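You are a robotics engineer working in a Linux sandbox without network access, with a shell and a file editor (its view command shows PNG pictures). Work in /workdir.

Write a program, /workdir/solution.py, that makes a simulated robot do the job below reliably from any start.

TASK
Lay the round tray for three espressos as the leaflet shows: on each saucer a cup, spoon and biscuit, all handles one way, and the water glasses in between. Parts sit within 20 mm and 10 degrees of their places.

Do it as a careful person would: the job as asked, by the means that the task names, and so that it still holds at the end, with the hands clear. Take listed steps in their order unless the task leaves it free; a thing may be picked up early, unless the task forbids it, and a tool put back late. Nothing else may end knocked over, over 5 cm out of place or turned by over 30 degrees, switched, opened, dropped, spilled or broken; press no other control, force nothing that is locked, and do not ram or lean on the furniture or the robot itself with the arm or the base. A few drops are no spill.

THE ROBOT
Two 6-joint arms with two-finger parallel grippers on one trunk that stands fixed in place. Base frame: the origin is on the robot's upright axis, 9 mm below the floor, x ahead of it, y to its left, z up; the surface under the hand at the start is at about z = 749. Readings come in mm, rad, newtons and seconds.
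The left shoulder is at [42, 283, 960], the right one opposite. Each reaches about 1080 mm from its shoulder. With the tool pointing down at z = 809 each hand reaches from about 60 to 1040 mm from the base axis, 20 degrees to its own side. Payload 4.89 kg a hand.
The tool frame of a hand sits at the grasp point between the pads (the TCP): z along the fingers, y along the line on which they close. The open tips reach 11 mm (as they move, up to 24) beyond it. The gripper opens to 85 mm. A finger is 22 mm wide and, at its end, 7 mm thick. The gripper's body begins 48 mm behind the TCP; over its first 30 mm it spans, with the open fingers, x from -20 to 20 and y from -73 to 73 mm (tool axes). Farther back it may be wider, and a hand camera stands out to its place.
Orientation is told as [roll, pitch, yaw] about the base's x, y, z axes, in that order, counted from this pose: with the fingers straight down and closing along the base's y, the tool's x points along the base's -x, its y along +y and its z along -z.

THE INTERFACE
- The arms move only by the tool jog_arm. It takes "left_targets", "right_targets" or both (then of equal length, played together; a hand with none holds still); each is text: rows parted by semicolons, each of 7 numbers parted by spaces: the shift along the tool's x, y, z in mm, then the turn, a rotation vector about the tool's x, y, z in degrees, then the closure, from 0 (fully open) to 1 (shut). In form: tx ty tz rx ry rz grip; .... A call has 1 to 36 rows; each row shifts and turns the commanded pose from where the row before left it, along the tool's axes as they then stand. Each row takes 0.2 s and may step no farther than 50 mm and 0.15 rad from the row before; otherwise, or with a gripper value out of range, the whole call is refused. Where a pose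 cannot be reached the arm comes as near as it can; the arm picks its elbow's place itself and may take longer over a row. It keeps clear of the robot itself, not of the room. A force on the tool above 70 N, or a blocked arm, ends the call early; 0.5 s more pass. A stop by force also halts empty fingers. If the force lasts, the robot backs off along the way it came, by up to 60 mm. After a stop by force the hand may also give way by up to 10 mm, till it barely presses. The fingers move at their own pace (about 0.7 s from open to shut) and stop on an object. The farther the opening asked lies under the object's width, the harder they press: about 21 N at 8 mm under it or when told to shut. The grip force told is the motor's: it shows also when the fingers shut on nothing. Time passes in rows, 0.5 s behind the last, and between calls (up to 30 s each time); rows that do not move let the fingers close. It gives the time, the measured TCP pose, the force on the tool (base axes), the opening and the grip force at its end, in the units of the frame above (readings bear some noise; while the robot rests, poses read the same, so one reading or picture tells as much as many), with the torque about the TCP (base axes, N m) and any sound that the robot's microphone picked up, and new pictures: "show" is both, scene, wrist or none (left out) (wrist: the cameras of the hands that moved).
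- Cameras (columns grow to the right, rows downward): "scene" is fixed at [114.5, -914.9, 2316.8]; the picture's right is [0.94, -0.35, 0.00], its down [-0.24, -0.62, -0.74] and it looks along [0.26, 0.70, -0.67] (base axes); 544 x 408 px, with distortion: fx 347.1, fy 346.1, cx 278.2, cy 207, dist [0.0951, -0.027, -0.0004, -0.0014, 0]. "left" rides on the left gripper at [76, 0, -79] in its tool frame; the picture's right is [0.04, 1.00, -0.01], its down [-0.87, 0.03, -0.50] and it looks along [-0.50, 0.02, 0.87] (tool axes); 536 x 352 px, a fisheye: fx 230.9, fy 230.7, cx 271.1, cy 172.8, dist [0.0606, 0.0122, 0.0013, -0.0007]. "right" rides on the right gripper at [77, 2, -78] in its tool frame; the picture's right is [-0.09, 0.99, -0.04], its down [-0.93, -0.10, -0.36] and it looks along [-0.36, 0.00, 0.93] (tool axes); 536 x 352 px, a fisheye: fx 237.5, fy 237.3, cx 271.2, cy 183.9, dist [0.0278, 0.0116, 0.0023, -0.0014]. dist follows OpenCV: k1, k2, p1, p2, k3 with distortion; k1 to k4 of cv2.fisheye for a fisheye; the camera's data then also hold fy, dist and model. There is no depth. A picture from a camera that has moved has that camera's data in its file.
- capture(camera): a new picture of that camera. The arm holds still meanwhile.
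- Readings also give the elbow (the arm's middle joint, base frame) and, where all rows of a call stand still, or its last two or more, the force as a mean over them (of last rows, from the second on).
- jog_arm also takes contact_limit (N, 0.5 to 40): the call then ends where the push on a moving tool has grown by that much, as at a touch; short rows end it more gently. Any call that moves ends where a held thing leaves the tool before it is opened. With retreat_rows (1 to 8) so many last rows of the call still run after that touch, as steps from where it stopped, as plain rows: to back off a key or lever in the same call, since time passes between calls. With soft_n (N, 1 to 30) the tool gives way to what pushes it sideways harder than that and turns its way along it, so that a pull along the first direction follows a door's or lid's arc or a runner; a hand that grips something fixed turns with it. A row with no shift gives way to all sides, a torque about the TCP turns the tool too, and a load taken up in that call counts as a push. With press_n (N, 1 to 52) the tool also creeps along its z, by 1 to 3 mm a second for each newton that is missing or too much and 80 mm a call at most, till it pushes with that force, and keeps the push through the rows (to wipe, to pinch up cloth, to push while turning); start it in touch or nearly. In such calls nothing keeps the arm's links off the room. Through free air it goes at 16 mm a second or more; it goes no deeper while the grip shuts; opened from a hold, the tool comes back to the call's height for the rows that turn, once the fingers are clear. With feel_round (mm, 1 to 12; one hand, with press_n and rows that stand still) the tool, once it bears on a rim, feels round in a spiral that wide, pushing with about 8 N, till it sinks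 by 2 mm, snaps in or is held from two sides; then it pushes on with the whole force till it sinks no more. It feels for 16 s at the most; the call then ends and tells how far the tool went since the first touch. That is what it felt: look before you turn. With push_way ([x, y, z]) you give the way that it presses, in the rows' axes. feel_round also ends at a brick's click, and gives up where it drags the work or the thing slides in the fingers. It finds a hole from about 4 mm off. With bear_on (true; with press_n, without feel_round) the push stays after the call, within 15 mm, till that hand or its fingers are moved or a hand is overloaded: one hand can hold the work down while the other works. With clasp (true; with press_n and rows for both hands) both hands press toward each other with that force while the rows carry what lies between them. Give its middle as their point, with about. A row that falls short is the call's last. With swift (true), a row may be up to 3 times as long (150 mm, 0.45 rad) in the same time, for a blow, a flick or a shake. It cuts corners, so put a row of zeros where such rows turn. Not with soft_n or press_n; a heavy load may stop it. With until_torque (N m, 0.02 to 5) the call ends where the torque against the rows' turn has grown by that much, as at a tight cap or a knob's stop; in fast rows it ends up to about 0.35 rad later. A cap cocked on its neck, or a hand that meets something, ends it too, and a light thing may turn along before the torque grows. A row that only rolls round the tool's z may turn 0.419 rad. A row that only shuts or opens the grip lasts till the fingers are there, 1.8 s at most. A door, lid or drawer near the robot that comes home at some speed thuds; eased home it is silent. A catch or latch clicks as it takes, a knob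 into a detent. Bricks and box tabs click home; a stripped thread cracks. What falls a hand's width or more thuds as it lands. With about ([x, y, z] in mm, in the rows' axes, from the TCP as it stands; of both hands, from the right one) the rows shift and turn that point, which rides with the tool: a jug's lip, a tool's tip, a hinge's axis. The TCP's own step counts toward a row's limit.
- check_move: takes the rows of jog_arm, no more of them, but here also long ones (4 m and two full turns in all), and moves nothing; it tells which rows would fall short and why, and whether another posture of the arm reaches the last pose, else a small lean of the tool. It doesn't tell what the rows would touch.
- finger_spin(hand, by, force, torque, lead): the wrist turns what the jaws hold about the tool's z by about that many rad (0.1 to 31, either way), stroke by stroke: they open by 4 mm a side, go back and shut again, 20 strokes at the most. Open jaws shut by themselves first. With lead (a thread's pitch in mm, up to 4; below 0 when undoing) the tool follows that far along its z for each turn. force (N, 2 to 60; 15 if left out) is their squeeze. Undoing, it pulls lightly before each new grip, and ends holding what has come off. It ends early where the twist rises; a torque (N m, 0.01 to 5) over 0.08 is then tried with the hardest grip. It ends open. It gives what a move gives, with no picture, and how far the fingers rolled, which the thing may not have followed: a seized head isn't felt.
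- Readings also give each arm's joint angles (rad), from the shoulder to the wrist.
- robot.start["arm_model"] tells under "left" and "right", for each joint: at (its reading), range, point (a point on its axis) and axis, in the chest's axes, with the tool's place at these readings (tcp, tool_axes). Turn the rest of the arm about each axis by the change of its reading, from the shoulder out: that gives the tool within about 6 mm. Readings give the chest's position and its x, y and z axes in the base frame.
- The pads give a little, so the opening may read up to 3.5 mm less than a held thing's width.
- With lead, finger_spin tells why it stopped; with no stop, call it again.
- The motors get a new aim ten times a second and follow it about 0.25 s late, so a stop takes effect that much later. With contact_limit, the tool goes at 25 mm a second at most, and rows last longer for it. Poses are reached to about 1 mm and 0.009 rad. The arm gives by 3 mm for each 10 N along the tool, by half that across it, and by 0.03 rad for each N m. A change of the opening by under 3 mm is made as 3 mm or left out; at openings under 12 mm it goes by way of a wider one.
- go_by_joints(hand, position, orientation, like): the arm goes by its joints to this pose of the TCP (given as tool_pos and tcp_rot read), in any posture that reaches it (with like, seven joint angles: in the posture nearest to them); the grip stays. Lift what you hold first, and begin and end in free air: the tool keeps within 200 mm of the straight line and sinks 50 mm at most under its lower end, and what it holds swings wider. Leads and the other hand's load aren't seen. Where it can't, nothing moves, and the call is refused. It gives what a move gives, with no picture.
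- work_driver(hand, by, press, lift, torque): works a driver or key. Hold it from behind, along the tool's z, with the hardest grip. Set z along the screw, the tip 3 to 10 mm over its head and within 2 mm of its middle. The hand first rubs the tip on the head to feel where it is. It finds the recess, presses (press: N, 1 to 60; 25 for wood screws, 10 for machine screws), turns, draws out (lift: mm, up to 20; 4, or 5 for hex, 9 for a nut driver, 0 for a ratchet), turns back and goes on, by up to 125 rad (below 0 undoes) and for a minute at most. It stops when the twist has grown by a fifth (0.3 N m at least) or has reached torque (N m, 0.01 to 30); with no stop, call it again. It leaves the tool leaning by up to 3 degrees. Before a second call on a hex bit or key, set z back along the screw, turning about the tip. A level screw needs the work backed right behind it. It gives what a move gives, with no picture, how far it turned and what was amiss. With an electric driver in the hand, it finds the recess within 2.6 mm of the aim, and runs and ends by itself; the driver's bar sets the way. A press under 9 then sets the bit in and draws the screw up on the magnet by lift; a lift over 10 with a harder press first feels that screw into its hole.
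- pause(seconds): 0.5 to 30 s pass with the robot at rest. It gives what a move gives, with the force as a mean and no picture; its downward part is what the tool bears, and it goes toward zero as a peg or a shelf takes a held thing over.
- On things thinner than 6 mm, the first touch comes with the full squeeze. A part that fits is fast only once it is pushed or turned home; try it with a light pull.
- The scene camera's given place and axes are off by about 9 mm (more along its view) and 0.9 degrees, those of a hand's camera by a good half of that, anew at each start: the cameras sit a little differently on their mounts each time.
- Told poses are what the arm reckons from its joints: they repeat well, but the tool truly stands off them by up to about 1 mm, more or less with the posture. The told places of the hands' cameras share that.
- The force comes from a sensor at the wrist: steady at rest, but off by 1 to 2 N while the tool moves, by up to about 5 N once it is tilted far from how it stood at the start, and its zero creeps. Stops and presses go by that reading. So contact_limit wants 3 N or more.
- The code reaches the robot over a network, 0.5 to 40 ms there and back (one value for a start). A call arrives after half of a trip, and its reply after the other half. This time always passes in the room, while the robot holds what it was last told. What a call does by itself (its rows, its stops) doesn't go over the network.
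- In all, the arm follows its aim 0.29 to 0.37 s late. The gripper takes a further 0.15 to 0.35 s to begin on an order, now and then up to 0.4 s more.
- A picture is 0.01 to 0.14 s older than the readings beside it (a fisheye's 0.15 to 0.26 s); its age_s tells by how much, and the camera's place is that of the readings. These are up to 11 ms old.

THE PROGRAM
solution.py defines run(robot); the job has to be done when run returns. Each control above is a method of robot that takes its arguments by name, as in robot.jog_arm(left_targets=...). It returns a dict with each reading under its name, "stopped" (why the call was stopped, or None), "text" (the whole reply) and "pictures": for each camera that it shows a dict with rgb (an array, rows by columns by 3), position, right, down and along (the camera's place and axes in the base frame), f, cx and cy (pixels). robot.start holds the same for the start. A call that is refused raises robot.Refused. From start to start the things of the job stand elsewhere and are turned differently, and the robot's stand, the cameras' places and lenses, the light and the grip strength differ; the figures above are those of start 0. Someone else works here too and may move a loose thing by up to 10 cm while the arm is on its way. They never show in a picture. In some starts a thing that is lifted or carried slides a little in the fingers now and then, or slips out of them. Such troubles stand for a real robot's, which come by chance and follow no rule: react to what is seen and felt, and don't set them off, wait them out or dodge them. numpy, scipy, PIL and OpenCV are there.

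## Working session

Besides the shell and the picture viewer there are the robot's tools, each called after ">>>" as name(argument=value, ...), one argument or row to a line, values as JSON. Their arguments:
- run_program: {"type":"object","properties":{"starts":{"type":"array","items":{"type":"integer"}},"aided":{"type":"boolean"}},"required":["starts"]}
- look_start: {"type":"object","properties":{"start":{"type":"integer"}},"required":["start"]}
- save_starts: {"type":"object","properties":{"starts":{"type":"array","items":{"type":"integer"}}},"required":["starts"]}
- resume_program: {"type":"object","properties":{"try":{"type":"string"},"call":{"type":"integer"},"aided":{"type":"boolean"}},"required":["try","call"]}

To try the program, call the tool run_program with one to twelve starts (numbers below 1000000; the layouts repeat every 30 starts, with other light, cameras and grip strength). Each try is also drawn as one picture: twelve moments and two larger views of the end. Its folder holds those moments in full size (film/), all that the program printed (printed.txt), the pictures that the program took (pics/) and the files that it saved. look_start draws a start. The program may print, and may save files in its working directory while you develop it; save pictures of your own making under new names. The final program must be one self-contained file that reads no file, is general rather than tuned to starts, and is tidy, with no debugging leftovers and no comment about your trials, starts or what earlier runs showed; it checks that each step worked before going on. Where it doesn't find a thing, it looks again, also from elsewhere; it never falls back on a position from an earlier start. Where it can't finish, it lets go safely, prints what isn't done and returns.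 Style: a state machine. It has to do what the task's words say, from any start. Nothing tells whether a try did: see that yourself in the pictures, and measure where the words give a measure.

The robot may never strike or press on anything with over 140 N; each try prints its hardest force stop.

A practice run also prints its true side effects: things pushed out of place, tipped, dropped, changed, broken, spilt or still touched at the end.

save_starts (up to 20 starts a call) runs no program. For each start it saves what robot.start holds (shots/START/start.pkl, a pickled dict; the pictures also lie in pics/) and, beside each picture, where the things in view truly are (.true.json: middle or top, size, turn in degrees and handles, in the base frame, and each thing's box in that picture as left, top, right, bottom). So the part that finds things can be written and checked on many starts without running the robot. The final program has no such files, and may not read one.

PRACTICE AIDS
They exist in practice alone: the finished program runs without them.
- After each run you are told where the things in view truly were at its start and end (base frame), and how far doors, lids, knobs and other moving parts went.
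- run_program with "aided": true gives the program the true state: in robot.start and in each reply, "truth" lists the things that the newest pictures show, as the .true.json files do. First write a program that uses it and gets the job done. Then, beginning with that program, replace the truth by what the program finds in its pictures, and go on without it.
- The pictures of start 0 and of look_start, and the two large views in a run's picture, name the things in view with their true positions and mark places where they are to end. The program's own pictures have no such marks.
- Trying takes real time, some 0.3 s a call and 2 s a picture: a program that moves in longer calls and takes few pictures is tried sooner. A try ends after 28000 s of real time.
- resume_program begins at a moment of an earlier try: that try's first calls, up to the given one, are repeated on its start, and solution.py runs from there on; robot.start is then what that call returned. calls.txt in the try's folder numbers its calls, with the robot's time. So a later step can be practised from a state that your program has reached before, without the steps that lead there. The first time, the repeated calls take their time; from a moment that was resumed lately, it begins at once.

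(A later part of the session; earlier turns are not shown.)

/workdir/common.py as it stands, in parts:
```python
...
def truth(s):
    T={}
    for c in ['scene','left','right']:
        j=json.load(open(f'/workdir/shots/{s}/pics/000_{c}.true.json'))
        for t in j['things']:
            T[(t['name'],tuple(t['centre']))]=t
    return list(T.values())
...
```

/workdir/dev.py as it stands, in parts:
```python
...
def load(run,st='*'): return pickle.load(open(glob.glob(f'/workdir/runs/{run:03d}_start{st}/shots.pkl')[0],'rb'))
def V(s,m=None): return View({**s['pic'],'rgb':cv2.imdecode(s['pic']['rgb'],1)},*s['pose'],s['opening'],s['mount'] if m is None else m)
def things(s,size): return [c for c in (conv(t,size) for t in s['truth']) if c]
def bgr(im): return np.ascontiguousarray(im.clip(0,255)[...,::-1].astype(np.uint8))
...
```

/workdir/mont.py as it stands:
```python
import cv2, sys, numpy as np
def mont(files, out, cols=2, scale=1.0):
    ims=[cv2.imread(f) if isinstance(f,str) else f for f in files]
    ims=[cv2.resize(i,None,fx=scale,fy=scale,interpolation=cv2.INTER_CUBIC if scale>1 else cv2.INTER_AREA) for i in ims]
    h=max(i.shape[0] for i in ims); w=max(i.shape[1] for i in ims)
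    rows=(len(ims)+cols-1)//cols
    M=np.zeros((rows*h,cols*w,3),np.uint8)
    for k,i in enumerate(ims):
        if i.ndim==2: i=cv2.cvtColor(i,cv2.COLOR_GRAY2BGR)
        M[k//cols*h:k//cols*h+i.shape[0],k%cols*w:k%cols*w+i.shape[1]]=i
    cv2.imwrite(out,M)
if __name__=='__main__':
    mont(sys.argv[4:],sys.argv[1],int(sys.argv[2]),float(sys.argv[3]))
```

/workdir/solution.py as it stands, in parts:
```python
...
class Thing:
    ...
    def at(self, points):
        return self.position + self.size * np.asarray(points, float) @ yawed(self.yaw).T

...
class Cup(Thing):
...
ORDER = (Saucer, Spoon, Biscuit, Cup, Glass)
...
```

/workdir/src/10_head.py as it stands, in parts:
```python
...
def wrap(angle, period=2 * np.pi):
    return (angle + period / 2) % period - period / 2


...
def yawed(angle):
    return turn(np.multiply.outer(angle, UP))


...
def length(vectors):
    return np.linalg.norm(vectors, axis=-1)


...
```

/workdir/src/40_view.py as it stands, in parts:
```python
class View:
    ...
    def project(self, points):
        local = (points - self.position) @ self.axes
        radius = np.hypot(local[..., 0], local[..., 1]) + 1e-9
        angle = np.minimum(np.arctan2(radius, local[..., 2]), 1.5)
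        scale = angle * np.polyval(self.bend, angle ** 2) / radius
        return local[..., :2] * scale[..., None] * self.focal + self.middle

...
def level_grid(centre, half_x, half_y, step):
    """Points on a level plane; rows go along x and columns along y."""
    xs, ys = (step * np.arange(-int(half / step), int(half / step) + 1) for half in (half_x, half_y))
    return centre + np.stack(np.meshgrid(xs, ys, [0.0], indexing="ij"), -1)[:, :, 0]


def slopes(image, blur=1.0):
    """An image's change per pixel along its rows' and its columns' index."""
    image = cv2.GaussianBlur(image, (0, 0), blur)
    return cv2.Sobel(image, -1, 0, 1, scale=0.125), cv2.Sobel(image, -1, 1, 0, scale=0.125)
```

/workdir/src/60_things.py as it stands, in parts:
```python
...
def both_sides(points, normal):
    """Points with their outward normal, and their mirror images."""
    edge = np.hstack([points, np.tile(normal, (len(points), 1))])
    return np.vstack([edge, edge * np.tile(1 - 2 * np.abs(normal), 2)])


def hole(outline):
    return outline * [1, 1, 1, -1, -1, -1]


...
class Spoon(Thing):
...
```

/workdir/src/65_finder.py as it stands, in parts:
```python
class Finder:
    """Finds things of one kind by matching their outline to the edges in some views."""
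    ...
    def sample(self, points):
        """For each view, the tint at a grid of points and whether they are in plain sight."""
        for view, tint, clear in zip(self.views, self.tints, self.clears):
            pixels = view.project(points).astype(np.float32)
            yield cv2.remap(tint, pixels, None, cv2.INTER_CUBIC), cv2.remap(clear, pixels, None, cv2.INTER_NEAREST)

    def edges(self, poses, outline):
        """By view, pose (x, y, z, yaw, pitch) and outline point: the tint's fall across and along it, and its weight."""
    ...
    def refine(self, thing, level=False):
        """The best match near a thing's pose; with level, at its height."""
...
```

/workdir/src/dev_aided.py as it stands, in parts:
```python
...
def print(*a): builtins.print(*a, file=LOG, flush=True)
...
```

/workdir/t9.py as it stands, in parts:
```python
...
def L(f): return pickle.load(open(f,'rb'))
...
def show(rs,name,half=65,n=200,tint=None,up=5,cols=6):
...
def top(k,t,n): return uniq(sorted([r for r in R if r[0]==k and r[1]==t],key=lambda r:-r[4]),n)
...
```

```bash
cd /workdir; for i in $(seq 30); do grep -q "^[0-9]" v/t8.out && break; sleep 10; done; cat > t10.py <<'E'
from t9 import *
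from scipy.optimize import minimize
np.set_printoptions(precision=2)
A=[r for r in R if r[0]=='cup' and r[1]=='T' and r[10]<90]
items=[]
for r in A:
    D=L(r[2]); size=D['tray'][2]; vs=[V(D['shots'][r[3]+j]) for j in (0,1)]
    cup=Cup(r[12:15],r[17],size); F=Finder(Cup,size,vs,[cup])
    for v in vs: v.rgb=v.clear=None
    F.clears=[c.astype(np.uint8) for c in F.clears]
    items.append((F,cup,r))
def score(F,cup,yaws,p,soft,mode=0,a0=-100,a1=110):
    cx,cz,rx,rz,r=p; a=np.radians(np.linspace(a0,a1,24))
    line=cup.size*np.column_stack([cx+rx*np.cos(a),0*a,cz+rz*np.sin(a)])
    pts=cup.position+line@yawed(yaws).transpose(0,2,1); tan=np.gradient(pts,axis=1); tot=0
    for v,tint,clear in zip(F.views,F.tints,F.clears):
        ray=pts-v.position; ray/=length(ray)[...,None]; n=np.cross(tan,ray); w0=length(n)/length(tan); n/=length(n)[...,None]; t=np.cross(ray,n)
        def S(P,im,it=cv2.INTER_CUBIC): return cv2.remap(im,v.project(P).astype(np.float32),None,it)
        sides=[]
        for sg in (1,-1):
            e=pts+sg*r*n*cup.size; ac=S(e-sg*n,tint)-S(e+sg*n,tint); al=S(e-t,tint)-S(e+t,tint); w=S(e,clear,cv2.INTER_NEAREST)*w0
            if mode in(0,2,4): val=np.abs(ac)/(np.hypot(ac,2*al)+soft)
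            elif mode==3: val=-ac/(np.hypot(ac,2*al)+soft)
            else: val=np.abs(ac)/np.sqrt(np.hypot(ac,2*al)+soft)
            sides.append((w*val).sum(1)/(w.sum(1)+2) if mode!=4 else (w*val).mean(1))
        tot=tot+(np.sqrt(sides[0]*sides[1]) if mode==2 else (sides[0]+sides[1])/2)
    return tot/len(F.views)
def ev(p,soft,mode,win=180,**k):
    d=np.radians(np.arange(-win,win,1.)); E=[]
    for F,cup,r in items: E.append((np.degrees(d[score(F,cup,cup.yaw+d,p,soft,mode,**k).argmax()]),r[11]))
    E=np.array(E); o=''
    for on in (0,1):
        e=E[E[:,1]==on,0]; g=np.abs(e)<12; o+=f' | n{len(e)} bad {np.sum(~g)} mean {e[g].mean():.1f} sd {e[g].std():.1f} max {np.abs(e[g]).max():.0f}'
    print(np.array(p),soft,mode,k,o)
if __name__=='__main__':
    f=lambda p:-np.mean([score(F,c,np.array([c.yaw]),p,0.05,1)[0] for F,c,r in items[::2]])
    p=minimize(f,[36,32,11.5,12,3.5],method='Nelder-Mead',options=dict(maxfev=200,initial_simplex=np.array([36,32,11.5,12,3.5])+np.vstack([np.zeros(5),np.diag([2,2,2,2,.5])]))).x
    for mode in range(5):
        for soft in (0.02,0.06): ev(p,soft,mode)
E
time python t10.py
```

```text
[36.62 35.56  9.83 11.78  2.56] 0.02 0 {}  | n59 bad 1 mean 0.3 sd 1.1 max 3 | n29 bad 0 mean 0.5 sd 1.2 max 3
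[36.62 35.56  9.83 11.78  2.56] 0.06 0 {}  | n59 bad 1 mean 0.3 sd 1.0 max 3 | n29 bad 8 mean 0.2 sd 1.0 max 2
[36.62 35.56  9.83 11.78  2.56] 0.02 1 {}  | n59 bad 0 mean 0.3 sd 0.8 max 2 | n29 bad 25 mean 0.2 sd 1.3 max 2
[36.62 35.56  9.83 11.78  2.56] 0.06 1 {}  | n59 bad 0 mean 0.3 sd 0.8 max 2 | n29 bad 25 mean 0.0 sd 1.0 max 1
[36.62 35.56  9.83 11.78  2.56] 0.02 2 {}  | n59 bad 1 mean 0.3 sd 1.1 max 3 | n29 bad 0 mean 0.6 sd 1.2 max 3
[36.62 35.56  9.83 11.78  2.56] 0.06 2 {}  | n59 bad 1 mean 0.3 sd 1.0 max 3 | n29 bad 6 mean 0.3 sd 1.0 max 2
[36.62 35.56  9.83 11.78  2.56] 0.02 3 {}  | n59 bad 13 mean -0.8 sd 7.3 max 11 | n29 bad 1 mean -4.2 sd 3.5 max 7
[36.62 35.56  9.83 11.78  2.56] 0.06 3 {}  | n59 bad 10 mean -2.2 sd 7.1 max 11 | n29 bad 1 mean -4.4 sd 3.6 max 7
[36.62 35.56  9.83 11.78  2.56] 0.02 4 {}  | n59 bad 4 mean 0.4 sd 1.0 max 3 | n29 bad 12 mean 0.3 sd 1.0 max 2
[36.62 35.56  9.83 11.78  2.56] 0.06 4 {}  | n59 bad 4 mean 0.3 sd 1.0 max 3 | n29 bad 15 mean 0.0 sd 1.0 max 2
real	0m19.115s
user	0m18.730s
sys	0m0.364s
```

```bash
cd /workdir; cat > /tmp/s.py <<'E'
import sys; sys.path.insert(0,'/workdir')
from t10 import *
p=[36.6,35.5,9.8,11.8,2.56]
d=np.radians(np.arange(-180,180,1.))
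def marg(soft,mode,**k):
    M=[]
    for F,cup,r in items:
        s=score(F,cup,cup.yaw+d,p,soft,mode,**k); near=np.abs(d)<0.1; far=np.abs(d)>0.2
        M.append((s[near].max()-s[far].max(),s[near].max(),np.degrees(d[far][s[far].argmax()]),r[11]))
    M=np.array(M); o=np.argsort(M[:,0]); print(soft,mode,k,M[o[:5]].round(2).tolist(),np.median(M[:,0]).round(2)); return o
for a0,a1 in ((-100,110),(-40,110),(0,120),(20,120),(-60,130)):
    for soft in (0.008,0.02): o=marg(soft,2,a0=a0,a1=a1)
o=marg(0.02,2)
show([items[i][2][:15] for i in o[:6]],'a',up=40)
E
python /tmp/s.py
```

```text
0.008 2 {'a0': -100, 'a1': 110} [[-0.05, 0.42, -152.0, 0.0], [0.03, 0.64, -63.0, 1.0], [0.03, 0.6, -106.0, 1.0], [0.04, 0.64, -74.0, 1.0], [0.04, 0.58, 55.0, 0.0]] 0.21
0.02 2 {'a0': -100, 'a1': 110} [[-0.03, 0.39, -152.0, 0.0], [0.0, 0.54, -106.0, 1.0], [0.0, 0.57, -72.0, 1.0], [0.02, 0.56, -73.0, 1.0], [0.03, 0.53, -111.0, 1.0]] 0.23
0.008 2 {'a0': -40, 'a1': 110} [[-0.1, 0.46, -152.0, 0.0], [-0.03, 0.55, -106.0, 1.0], [0.01, 0.6, 55.0, 0.0], [0.03, 0.54, -109.0, 1.0], [0.04, 0.64, -64.0, 1.0]] 0.22
0.02 2 {'a0': -40, 'a1': 110} [[-0.08, 0.42, -152.0, 0.0], [-0.06, 0.5, -105.0, 1.0], [0.0, 0.49, -109.0, 1.0], [0.02, 0.56, -106.0, 1.0], [0.03, 0.59, -108.0, 1.0]] 0.24
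0.008 2 {'a0': 0, 'a1': 120} [[-0.13, 0.47, -152.0, 0.0], [-0.03, 0.54, -105.0, 1.0], [-0.02, 0.61, 55.0, 0.0], [0.0, 0.59, -66.0, 1.0], [0.0, 0.53, -109.0, 1.0]] 0.23
0.02 2 {'a0': 0, 'a1': 120} [[-0.1, 0.44, -152.0, 0.0], [-0.06, 0.49, -105.0, 1.0], [-0.02, 0.48, -109.0, 1.0], [0.0, 0.55, -82.0, 1.0], [0.02, 0.57, 55.0, 0.0]] 0.26
0.008 2 {'a0': 20, 'a1': 120} [[-0.11, 0.51, -152.0, 0.0], [-0.04, 0.56, -105.0, 1.0], [-0.03, 0.64, 55.0, 0.0], [0.0, 0.62, -107.0, 1.0], [0.01, 0.65, -63.0, 1.0]] 0.25
0.02 2 {'a0': 20, 'a1': 120} [[-0.1, 0.45, -152.0, 0.0], [-0.07, 0.51, -105.0, 1.0], [-0.01, 0.57, -107.0, 1.0], [-0.01, 0.5, -109.0, 1.0], [0.02, 0.59, -63.0, 1.0]] 0.28
0.008 2 {'a0': -60, 'a1': 130} [[-0.09, 0.43, -152.0, 0.0], [0.02, 0.58, 55.0, 0.0], [0.02, 0.6, -106.0, 1.0], [0.03, 0.63, -64.0, 1.0], [0.06, 0.64, -108.0, 1.0]] 0.23
0.02 2 {'a0': -60, 'a1': 130} [[-0.07, 0.4, -152.0, 0.0], [-0.0, 0.54, -106.0, 1.0], [0.01, 0.56, -64.0, 1.0], [0.04, 0.59, -108.0, 1.0], [0.04, 0.55, -106.0, 1.0]] 0.25
0.02 2 {} [[-0.03, 0.39, -152.0, 0.0], [0.0, 0.54, -106.0, 1.0], [0.0, 0.57, -72.0, 1.0], [0.02, 0.56, -73.0, 1.0], [0.03, 0.53, -111.0, 1.0]] 0.23
```

View /workdir/v/a.png

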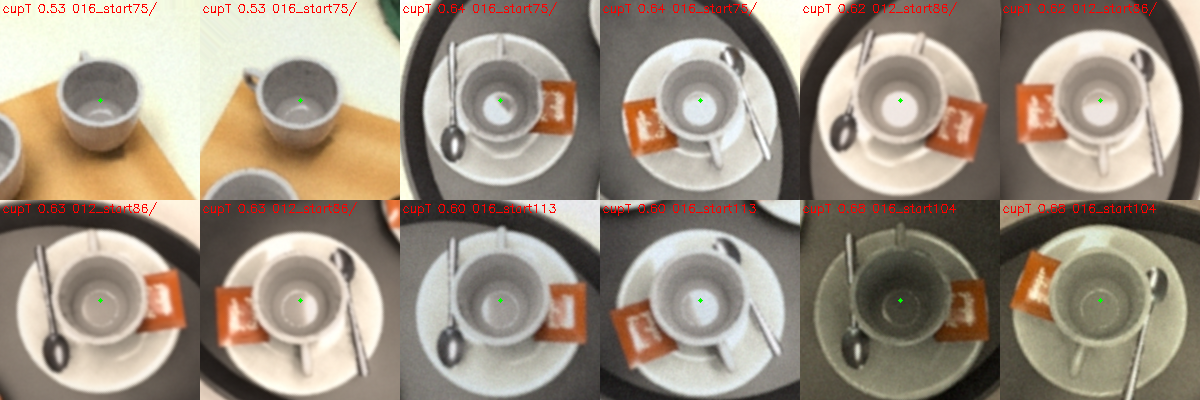

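```bash
cd /workdir
cat > t11.py <<'E'
from t9 import *
out=[]; last=None
for r in R:
    key=(r[2],r[3],r[0]); K=[K for K in ORDER if K.name==r[0]][0]
    if key!=last:
        D=L(r[2]); size=D['tray'][2]; T=things(D['shots'][r[3]+1],size); cups=[t for t in T if type(t) is Cup]
        F=Finder(K,size,[V(D['shots'][r[3]+j]) for j in (0,1)],[] if K in(Cup,Glass) else cups); last=key
    ac,al,w=F.edges(np.array([r[12:17]]),K.OUTLINE)
    out.append((r,ac[:,0],al[:,0],w[:,0],any(length((c.position-r[12:15])[:2])<60 for c in cups) and r[11] and K is not Cup))
pickle.dump(out,open('v/P.pkl','wb'))
E
python t11.py; cat > t12.py <<'E'
import pickle,numpy as np
np.set_printoptions(precision=2,suppress=True,linewidth=200)
P=pickle.load(open('v/P.pkl','rb'))
def m(ac,al,w,soft,share):
    v=(w*ac/(np.hypot(ac,2*al)+soft)).sum(0).reshape(-1,4).sum(1); n=w.sum(0).reshape(-1,4).sum(1)
    s=np.sort(v[n>2]/n[n>2]); return (s[:int(len(s)*share)+1].mean() if len(s) else 0),(n>2).mean()
for k,softs in dict(saucer=[.04],spoon=[.04,.12],biscuit=[.04,.2],cup=[.02,.04],glass=[.04]).items():
  for soft in softs:
    for share in (.25,.5,1):
        A=np.array([(*m(ac,al,w,soft,share),'TMF'.index(r[1]),r[10],c,w.mean()) for r,ac,al,w,c in P if r[0]==k]); A=A[(A[:,1]>.9)&(A[:,4]==0)&(A[:,5]>.6)]
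        print(k,soft,share,'near',np.sort(A[(A[:,2]==0)&(A[:,3]<70),0])[:4],'all',np.percentile(A[A[:,2]==0,0],[0,3,10,50]),'miss',np.sort(A[A[:,2]==1,3])[:4],'false',np.sort(A[A[:,2]==2,0])[::-1][:4])
E
python t12.py
```

```text
saucer 0.04 0.25 near [0.17 0.18 0.19 0.2 ] all [-0.24  0.2   0.46  0.84] miss [] false [0.14 0.13 0.1  0.1 ]
saucer 0.04 0.5 near [0.53 0.54 0.54 0.55] all [0.2  0.55 0.69 0.88] miss [] false [0.21 0.2  0.16 0.16]
saucer 0.04 1 near [0.71 0.71 0.71 0.71] all [0.53 0.72 0.8  0.9 ] miss [] false [0.38 0.37 0.37 0.36]
spoon 0.04 0.25 near [0.09 0.13 0.13 0.14] all [0.09 0.15 0.24 0.53] miss [75.48 77.58 78.78 87.06] false [0.44 0.43 0.42 0.41]
spoon 0.04 0.5 near [0.33 0.33 0.36 0.37] all [0.29 0.36 0.42 0.63] miss [75.48 77.58 78.78 87.06] false [0.57 0.56 0.56 0.55]
spoon 0.04 1 near [0.57 0.57 0.59 0.59] all [0.46 0.57 0.61 0.74] miss [75.48 77.58 78.78 87.06] false [0.71 0.7  0.7  0.69]
spoon 0.12 0.25 near [0.09 0.09 0.09 0.1 ] all [0.09 0.11 0.16 0.41] miss [75.48 77.58 78.78 87.06] false [0.33 0.32 0.31 0.31]
spoon 0.12 0.5 near [0.24 0.24 0.27 0.28] all [0.21 0.28 0.33 0.5 ] miss [75.48 77.58 78.78 87.06] false [0.46 0.43 0.43 0.43]
spoon 0.12 1 near [0.46 0.47 0.48 0.48] all [0.35 0.46 0.5  0.61] miss [75.48 77.58 78.78 87.06] false [0.59 0.58 0.58 0.55]
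biscuit 0.04 0.25 near [0.45 0.49 0.49 0.52] all [0.07 0.17 0.28 0.52] miss [] false [0.36 0.33 0.32 0.32]
biscuit 0.04 0.5 near [0.62 0.63 0.64 0.65] all [0.32 0.41 0.49 0.64] miss [] false [0.46 0.46 0.41 0.4 ]
biscuit 0.04 1 near [0.74 0.74 0.75 0.76] all [0.55 0.61 0.65 0.74] miss [] false [0.59 0.58 0.58 0.56]
biscuit 0.2 0.25 near [0.3  0.33 0.33 0.33] all [0.04 0.09 0.16 0.31] miss [] false [0.19 0.18 0.17 0.16]
biscuit 0.2 0.5 near [0.4  0.41 0.42 0.42] all [0.16 0.24 0.29 0.4 ] miss [] false [0.24 0.23 0.22 0.22]
biscuit 0.2 1 near [0.49 0.5  0.51 0.51] all [0.34 0.39 0.42 0.49] miss [] false [0.36 0.35 0.35 0.35]
cup 0.02 0.25 near [-0.24 -0.17 -0.13 -0.08] all [-0.72 -0.61 -0.19  0.46] miss [] false [0.08 0.08 0.04 0.01]
cup 0.02 0.5 near [0.11 0.13 0.18 0.19] all [-0.06  0.03  0.2   0.65] miss [] false [0.23 0.18 0.18 0.13]
cup 0.02 1 near [0.46 0.47 0.52 0.52] all [0.4  0.45 0.53 0.78] miss [] false [0.39 0.38 0.37 0.35]
cup 0.04 0.25 near [-0.19 -0.13 -0.1  -0.06] all [-0.61 -0.46 -0.14  0.42] miss [] false [0.08 0.05 0.04 0.02]
cup 0.04 0.5 near [0.12 0.13 0.19 0.19] all [-0.02  0.08  0.21  0.6 ] miss [] false [0.21 0.16 0.16 0.12]
cup 0.04 1 near [0.44 0.45 0.49 0.49] all [0.4  0.45 0.52 0.73] miss [] false [0.37 0.35 0.33 0.33]
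glass 0.04 0.25 near [0.17 0.3  0.4  0.43] all [0.17 0.47 0.67 0.86] miss [] false [ 0.04  0.02  0.   -0.04]
glass 0.04 0.5 near [0.44 0.56 0.58 0.63] all [0.44 0.64 0.76 0.88] miss [] false [0.11 0.1  0.09 0.07]
glass 0.04 1 near [0.65 0.72 0.73 0.76] all [0.65 0.77 0.83 0.9 ] miss [] false [0.34 0.31 0.27 0.26]
```

```bash
cd /workdir; cat > /tmp/s.py <<'E'
import sys; sys.path.insert(0,'/workdir')
from t9 import *
rows=[]
for on in (0,1):
    S=[]
    for r in R:
        if r[0]=='spoon' and r[1]=='T' and r[11]==on and r[10]<50:
            D=L(r[2]); size=D['tray'][2]
            if on and any('cup' in t['name'] and np.hypot(*(np.array(t['centre'][:2])-r[12:14]))<70 for t in D['shots'][r[3]]['truth']): continue
            k=Spoon(r[12:15],r[15],size); g=level_grid(np.array([0,0,6.]),58,18,0.25); g[...,2]+=r[16]*g[...,0]
            for j in (0,1):
                c,cl=V(D['shots'][r[3]+j]).sample(k.at(g)); 
                if cl.mean()>.9: S.append(c.transpose(1,0,2))
    S=np.array(S); Lg=np.log(S+12); Lg-=np.median(Lg,axis=(1,2),keepdims=True)
    g=lambda t:bgr(np.dstack([t]*3))
    gm=np.mean([np.hypot(*slopes(x.mean(-1))) for x in Lg],0)
    rows.append(np.hstack([bgr(Lg.mean(0)*150+170),g((Lg[...,2]-Lg[...,0]).mean(0)*300+80),g(gm/gm.max()*255)]))
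    for q in (0,1): rows.append(np.hstack([bgr(S[(i*2+q)*len(S)//6]) for i in range(3)]))
im=np.vstack(rows)
for y0 in (0,3):
  for x0 in (0,2):
    for p in Spoon.OUTLINE: cv2.circle(im,(int(x0*465+232+4*p[0]),int(y0*145+72+4*p[1])),1,(0,255,0),-1)
cv2.imwrite('v/a.png',im)
E
python /tmp/s.py
```

```text
(no output)
```

View /workdir/v/a.png

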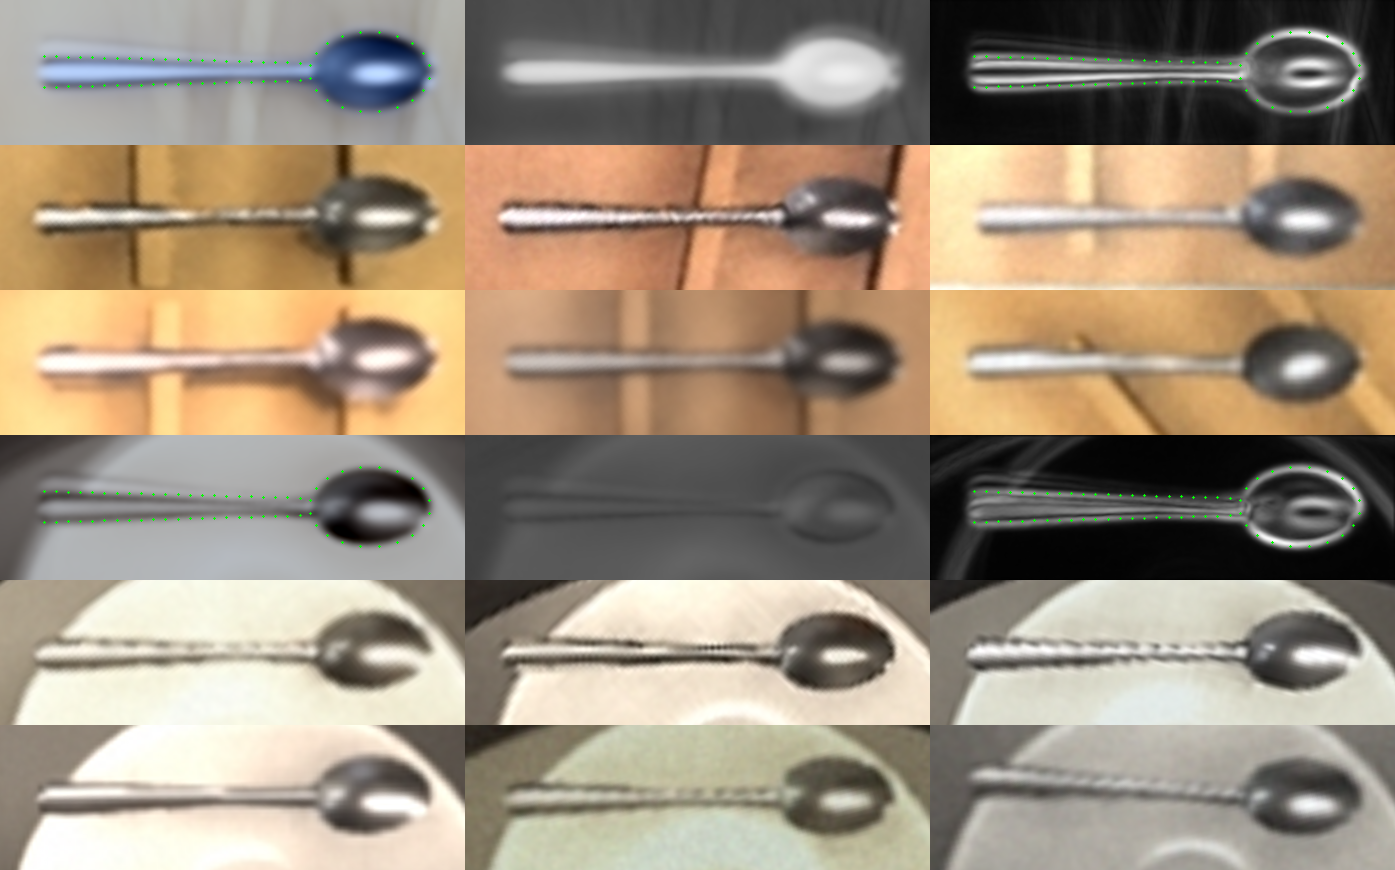

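```bash
cd /workdir; cat > t13.py <<'E'
from t9 import *
np.set_printoptions(precision=2)
rng=np.random.default_rng(0)
def items(name,nfalse=60,maxd=90):
    out=[]
    fs=sorted([r for r in R if r[0]==name and r[1]=='F' and r[5]>.6],key=lambda r:-r[4])[:nfalse]
    for r in R:
        if r[0]==name and (r[1]!='F' and r[10]<maxd or r in fs):
            D=L(r[2]); size=D['tray'][2]; T=things(D['shots'][r[3]],size)
            if name!='cup' and r[11] and any(type(t) is Cup and length((t.position-r[12:15])[:2])<60 for t in T): continue
            vs=[V(D['shots'][r[3]+j]) for j in (0,1)]
            for v in vs: v.rgb=v.rgb.astype(np.uint8); v.clear=v.clear.astype(np.uint8)
            out.append((r,vs,size,rng.uniform(-1,1,4)*[1.2,1.2,2,0.04]))
    return out
import copy
def fl(v): v=copy.copy(v); v.rgb=v.rgb.astype(np.float32); v.clear=v.clear.astype(np.float32); return v
def trial(label,K,I,close=0,split=20):
    E=[]
    for r,vs,size,d in I:
        F=Finder(K,size,[fl(v) for v in vs])
        if close: F.tints=[cv2.morphologyEx(t,cv2.MORPH_CLOSE,cv2.getStructuringElement(cv2.MORPH_ELLIPSE,(close,close))) for t in F.tints]
        k=F.refine(K(np.array(r[12:15])+d[:3],r[15]+d[3],size)); ac,al,w=F.edges(np.array([[*k.position,k.yaw,k.pitch]]),K.OUTLINE)
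        part=lambda s,soft:(w*ac/(np.hypot(ac,2*al)+soft))[...,s].sum()/max(w[...,s].sum(),.4*w[...,s].size)
        E.append([2 if r[1]=='F' else r[11],*((k.position-r[18:21])@yawed(r[17])),np.degrees(wrap(k.yaw-r[17])),k.match,part(slice(0,split),.15),part(slice(split,None),.04)])
    E=np.array(E); print(label)
    for c in (0,1): e=E[E[:,0]==c]; print('   ',len(e),'mean',e[:,1:5].mean(0),'sd',e[:,1:5].std(0),'max',np.abs(e[:,1:5]).max(0),'min',e[:,5:].min(0),np.sort(e[:,6]*e[:,7])[:2])
    e=E[E[:,0]==2]; print('    false',e[:,5:].max(0),np.sort(e[:,6]*e[:,7])[-2:])
    return E
if __name__=='__main__':
    I=items('spoon'); base=Spoon.OUTLINE
    trial('base',Spoon,I); trial('close7',Spoon,I,7)
    side=lambda a,b,n=22,x0=-47: both_sides(np.linspace((x0,a,5.5),(17,b,5.5),n),(0,1,0))
    Spoon.OUTLINE=np.vstack([base[:20],side(4.6,2.8),hole(side(2,1.1))]); trial('ridge',Spoon,I)
    Spoon.TINT=(-1,0,0); trial('ridge R',Spoon,I)
    Spoon.OUTLINE=np.vstack([base[:20],hole(side(2,1.1))]); trial('ridge only R',Spoon,I)
    Spoon.TINT=(-.5,-.5,0); trial('ridge only RG',Spoon,I)
    Spoon.TINT=(-.33,-.33,-.33); trial('ridge only RGB',Spoon,I)
E
time python t13.py
```

```text
base
    89 mean [-0.56  0.92 -1.71 -0.33] sd [0.74 1.25 3.14 1.44] max [ 2.89  3.63 16.31  3.75] min [0.6  0.49 0.53] [0.32 0.34]
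    48 mean [-0.62  1.1  -1.67 -1.  ] sd [0.55 1.45 2.31 2.32] max [1.93 4.13 6.35 5.49] min [0.44 0.49 0.29] [0.18 0.21]
    false [0.75 0.33 0.87] [0.25 0.26]
close7
    89 mean [-0.55  0.76 -1.93 -0.13] sd [0.73 0.96 2.67 1.3 ] max [ 2.58  3.55 14.42  3.86] min [0.59 0.54 0.49] [0.31 0.34]
    48 mean [-0.73  0.42 -3.36 -0.05] sd [0.6  1.06 1.79 1.8 ] max [1.85 3.01 7.39 4.43] min [0.38 0.44 0.24] [0.12 0.13]
    false [0.71 0.33 0.86] [0.23 0.23]
ridge
    89 mean [-0.61  0.42 -3.87 -0.39] sd [0.75 1.44 3.48 1.13] max [ 2.68  5.04 18.17  3.75] min [0.34 0.43 0.24] [0.14 0.16]
    48 mean [-0.79  0.95 -2.27 -0.44] sd [0.53 2.08 2.59 2.14] max [2.13 4.84 8.35 6.02] min [0.27 0.39 0.17] [0.09 0.1 ]
    false [0.38 0.32 0.41] [0.08 0.08]
ridge R
    89 mean [-0.4   0.61 -2.46 -0.35] sd [0.99 1.54 2.93 1.26] max [ 5.23  5.44 14.06  3.25] min [0.34 0.18 0.27] [0.07 0.08]
    48 mean [-0.85  0.97 -2.18 -0.38] sd [0.54 2.09 2.59 2.11] max [2.21 4.84 8.35 6.02] min [0.27 0.35 0.17] [0.09 0.09]
    false [0.39 0.32 0.4 ] [0.09 0.09]
ridge only R
    89 mean [-0.51  0.55 -2.45 -0.57] sd [0.92 1.66 3.2  1.73] max [ 3.48  7.4  14.81  8.43] min [0.25 0.21 0.1 ] [0.05 0.05]
    48 mean [-0.81  0.93 -2.65 -0.7 ] sd [0.74 2.1  2.39 2.5 ] max [2.69 5.33 8.71 7.97] min [ 0.19  0.36 -0.06] [-0.03  0.1 ]
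    false [0.72 0.3  0.84] [0.15 0.17]
ridge only RG
    89 mean [-0.48  0.5  -2.38 -0.52] sd [0.9  1.6  3.66 1.76] max [ 2.92  7.4  23.78  8.43] min [0.21 0.17 0.1 ] [0.03 0.05]
    48 mean [-0.81  0.93 -2.75 -0.71] sd [0.74 2.07 2.22 2.5 ] max [2.69 5.33 7.96 7.97] min [ 0.18  0.35 -0.07] [-0.04  0.1 ]
    false [0.73 0.3  0.84] [0.16 0.17]
ridge only RGB
    89 mean [-0.39  0.44 -2.18 -0.48] sd [0.91 1.42 3.75 1.61] max [ 2.92  6.15 24.53  7.72] min [0.21 0.08 0.09] [0.03 0.03]
    48 mean [-0.81  0.92 -2.68 -0.71] sd [0.73 2.07 2.32 2.51] max [2.69 5.33 7.57 7.97] min [ 0.17  0.33 -0.07] [-0.04  0.09]
    false [0.73 0.3  0.84] [0.16 0.17]
real	2m7.304s
user	2m3.213s
sys	0m10.134s
```

```bash
cd /workdir; cat > /tmp/s.py <<'E'
import sys; sys.path.insert(0,'/workdir')
from t9 import *
np.set_printoptions(precision=2)
P=[p for p in pickle.load(open('v/P.pkl','rb')) if p[0][0]=='cup' and p[3].mean()>.6]
for soft in (.03,.08):
  for nm,f in dict(inner=lambda v:np.hstack([v[:,48:]]*2),absout=lambda v:np.hstack([abs(v[:,:48]),v[:,48:]]),relu=lambda v:np.maximum(v,0),half=lambda v:np.maximum(v,-.5*v),ab=abs).items():
    A=np.array([((w*f(ac/(np.hypot(ac,2*al)+soft))).sum()/w.sum(),r[1]=='F',r[11]) for r,ac,al,w,c in P])
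    print(soft,nm,'board',np.sort(A[(A[:,1]==0)&(A[:,2]==0),0])[:3],'tray',np.sort(A[(A[:,1]==0)&(A[:,2]==1),0])[:3],'false',np.sort(A[A[:,1]==1,0])[-3:])
show([r[:15] for r in top('cup','F',3)+top('glass','F',3)+top('saucer','F',3)],'a',up=40,half=80,n=180)
E
python /tmp/s.py; python - <<'E'
import sys; sys.path.insert(0,'/workdir')
from common import truth
import collections,numpy as np
C=collections.defaultdict(list)
for st in range(30):
    T=truth(st); tr=[t for t in T if 'tray' in t['name']][0]
    for t in T:
        if not any(k in t['name'] for k in('saucer','spoon','biscuit','cup','glass','tray')): C[t['name']].append([*(np.array(t['centre'][:2])-tr['centre'][:2]).round(),round(t['size'][2])])
for k,v in C.items(): print(k,len(v),np.array(v).astype(int).tolist()[:6])
E
```

```text
0.03 inner board [0.76 0.76 0.8 ] tray [0.68 0.73 0.74] false [0.44 0.45 0.55]
0.03 absout board [0.72 0.73 0.75] tray [0.67 0.68 0.68] false [0.52 0.52 0.53]
0.03 relu board [0.61 0.61 0.61] tray [0.58 0.6  0.61] false [0.5 0.5 0.5]
0.03 half board [0.69 0.71 0.71] tray [0.64 0.66 0.67] false [0.59 0.6  0.6 ]
0.03 ab board [0.72 0.73 0.75] tray [0.7  0.71 0.72] false [0.69 0.69 0.7 ]
0.08 inner board [0.58 0.62 0.69] tray [0.61 0.62 0.66] false [0.36 0.37 0.46]
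0.08 absout board [0.6  0.61 0.61] tray [0.55 0.57 0.58] false [0.44 0.46 0.46]
0.08 relu board [0.53 0.53 0.54] tray [0.5  0.51 0.51] false [0.44 0.45 0.45]
0.08 half board [0.58 0.59 0.6 ] tray [0.54 0.54 0.55] false [0.53 0.53 0.54]
0.08 ab board [0.6  0.61 0.61] tray [0.57 0.59 0.59] false [0.62 0.62 0.62]
```

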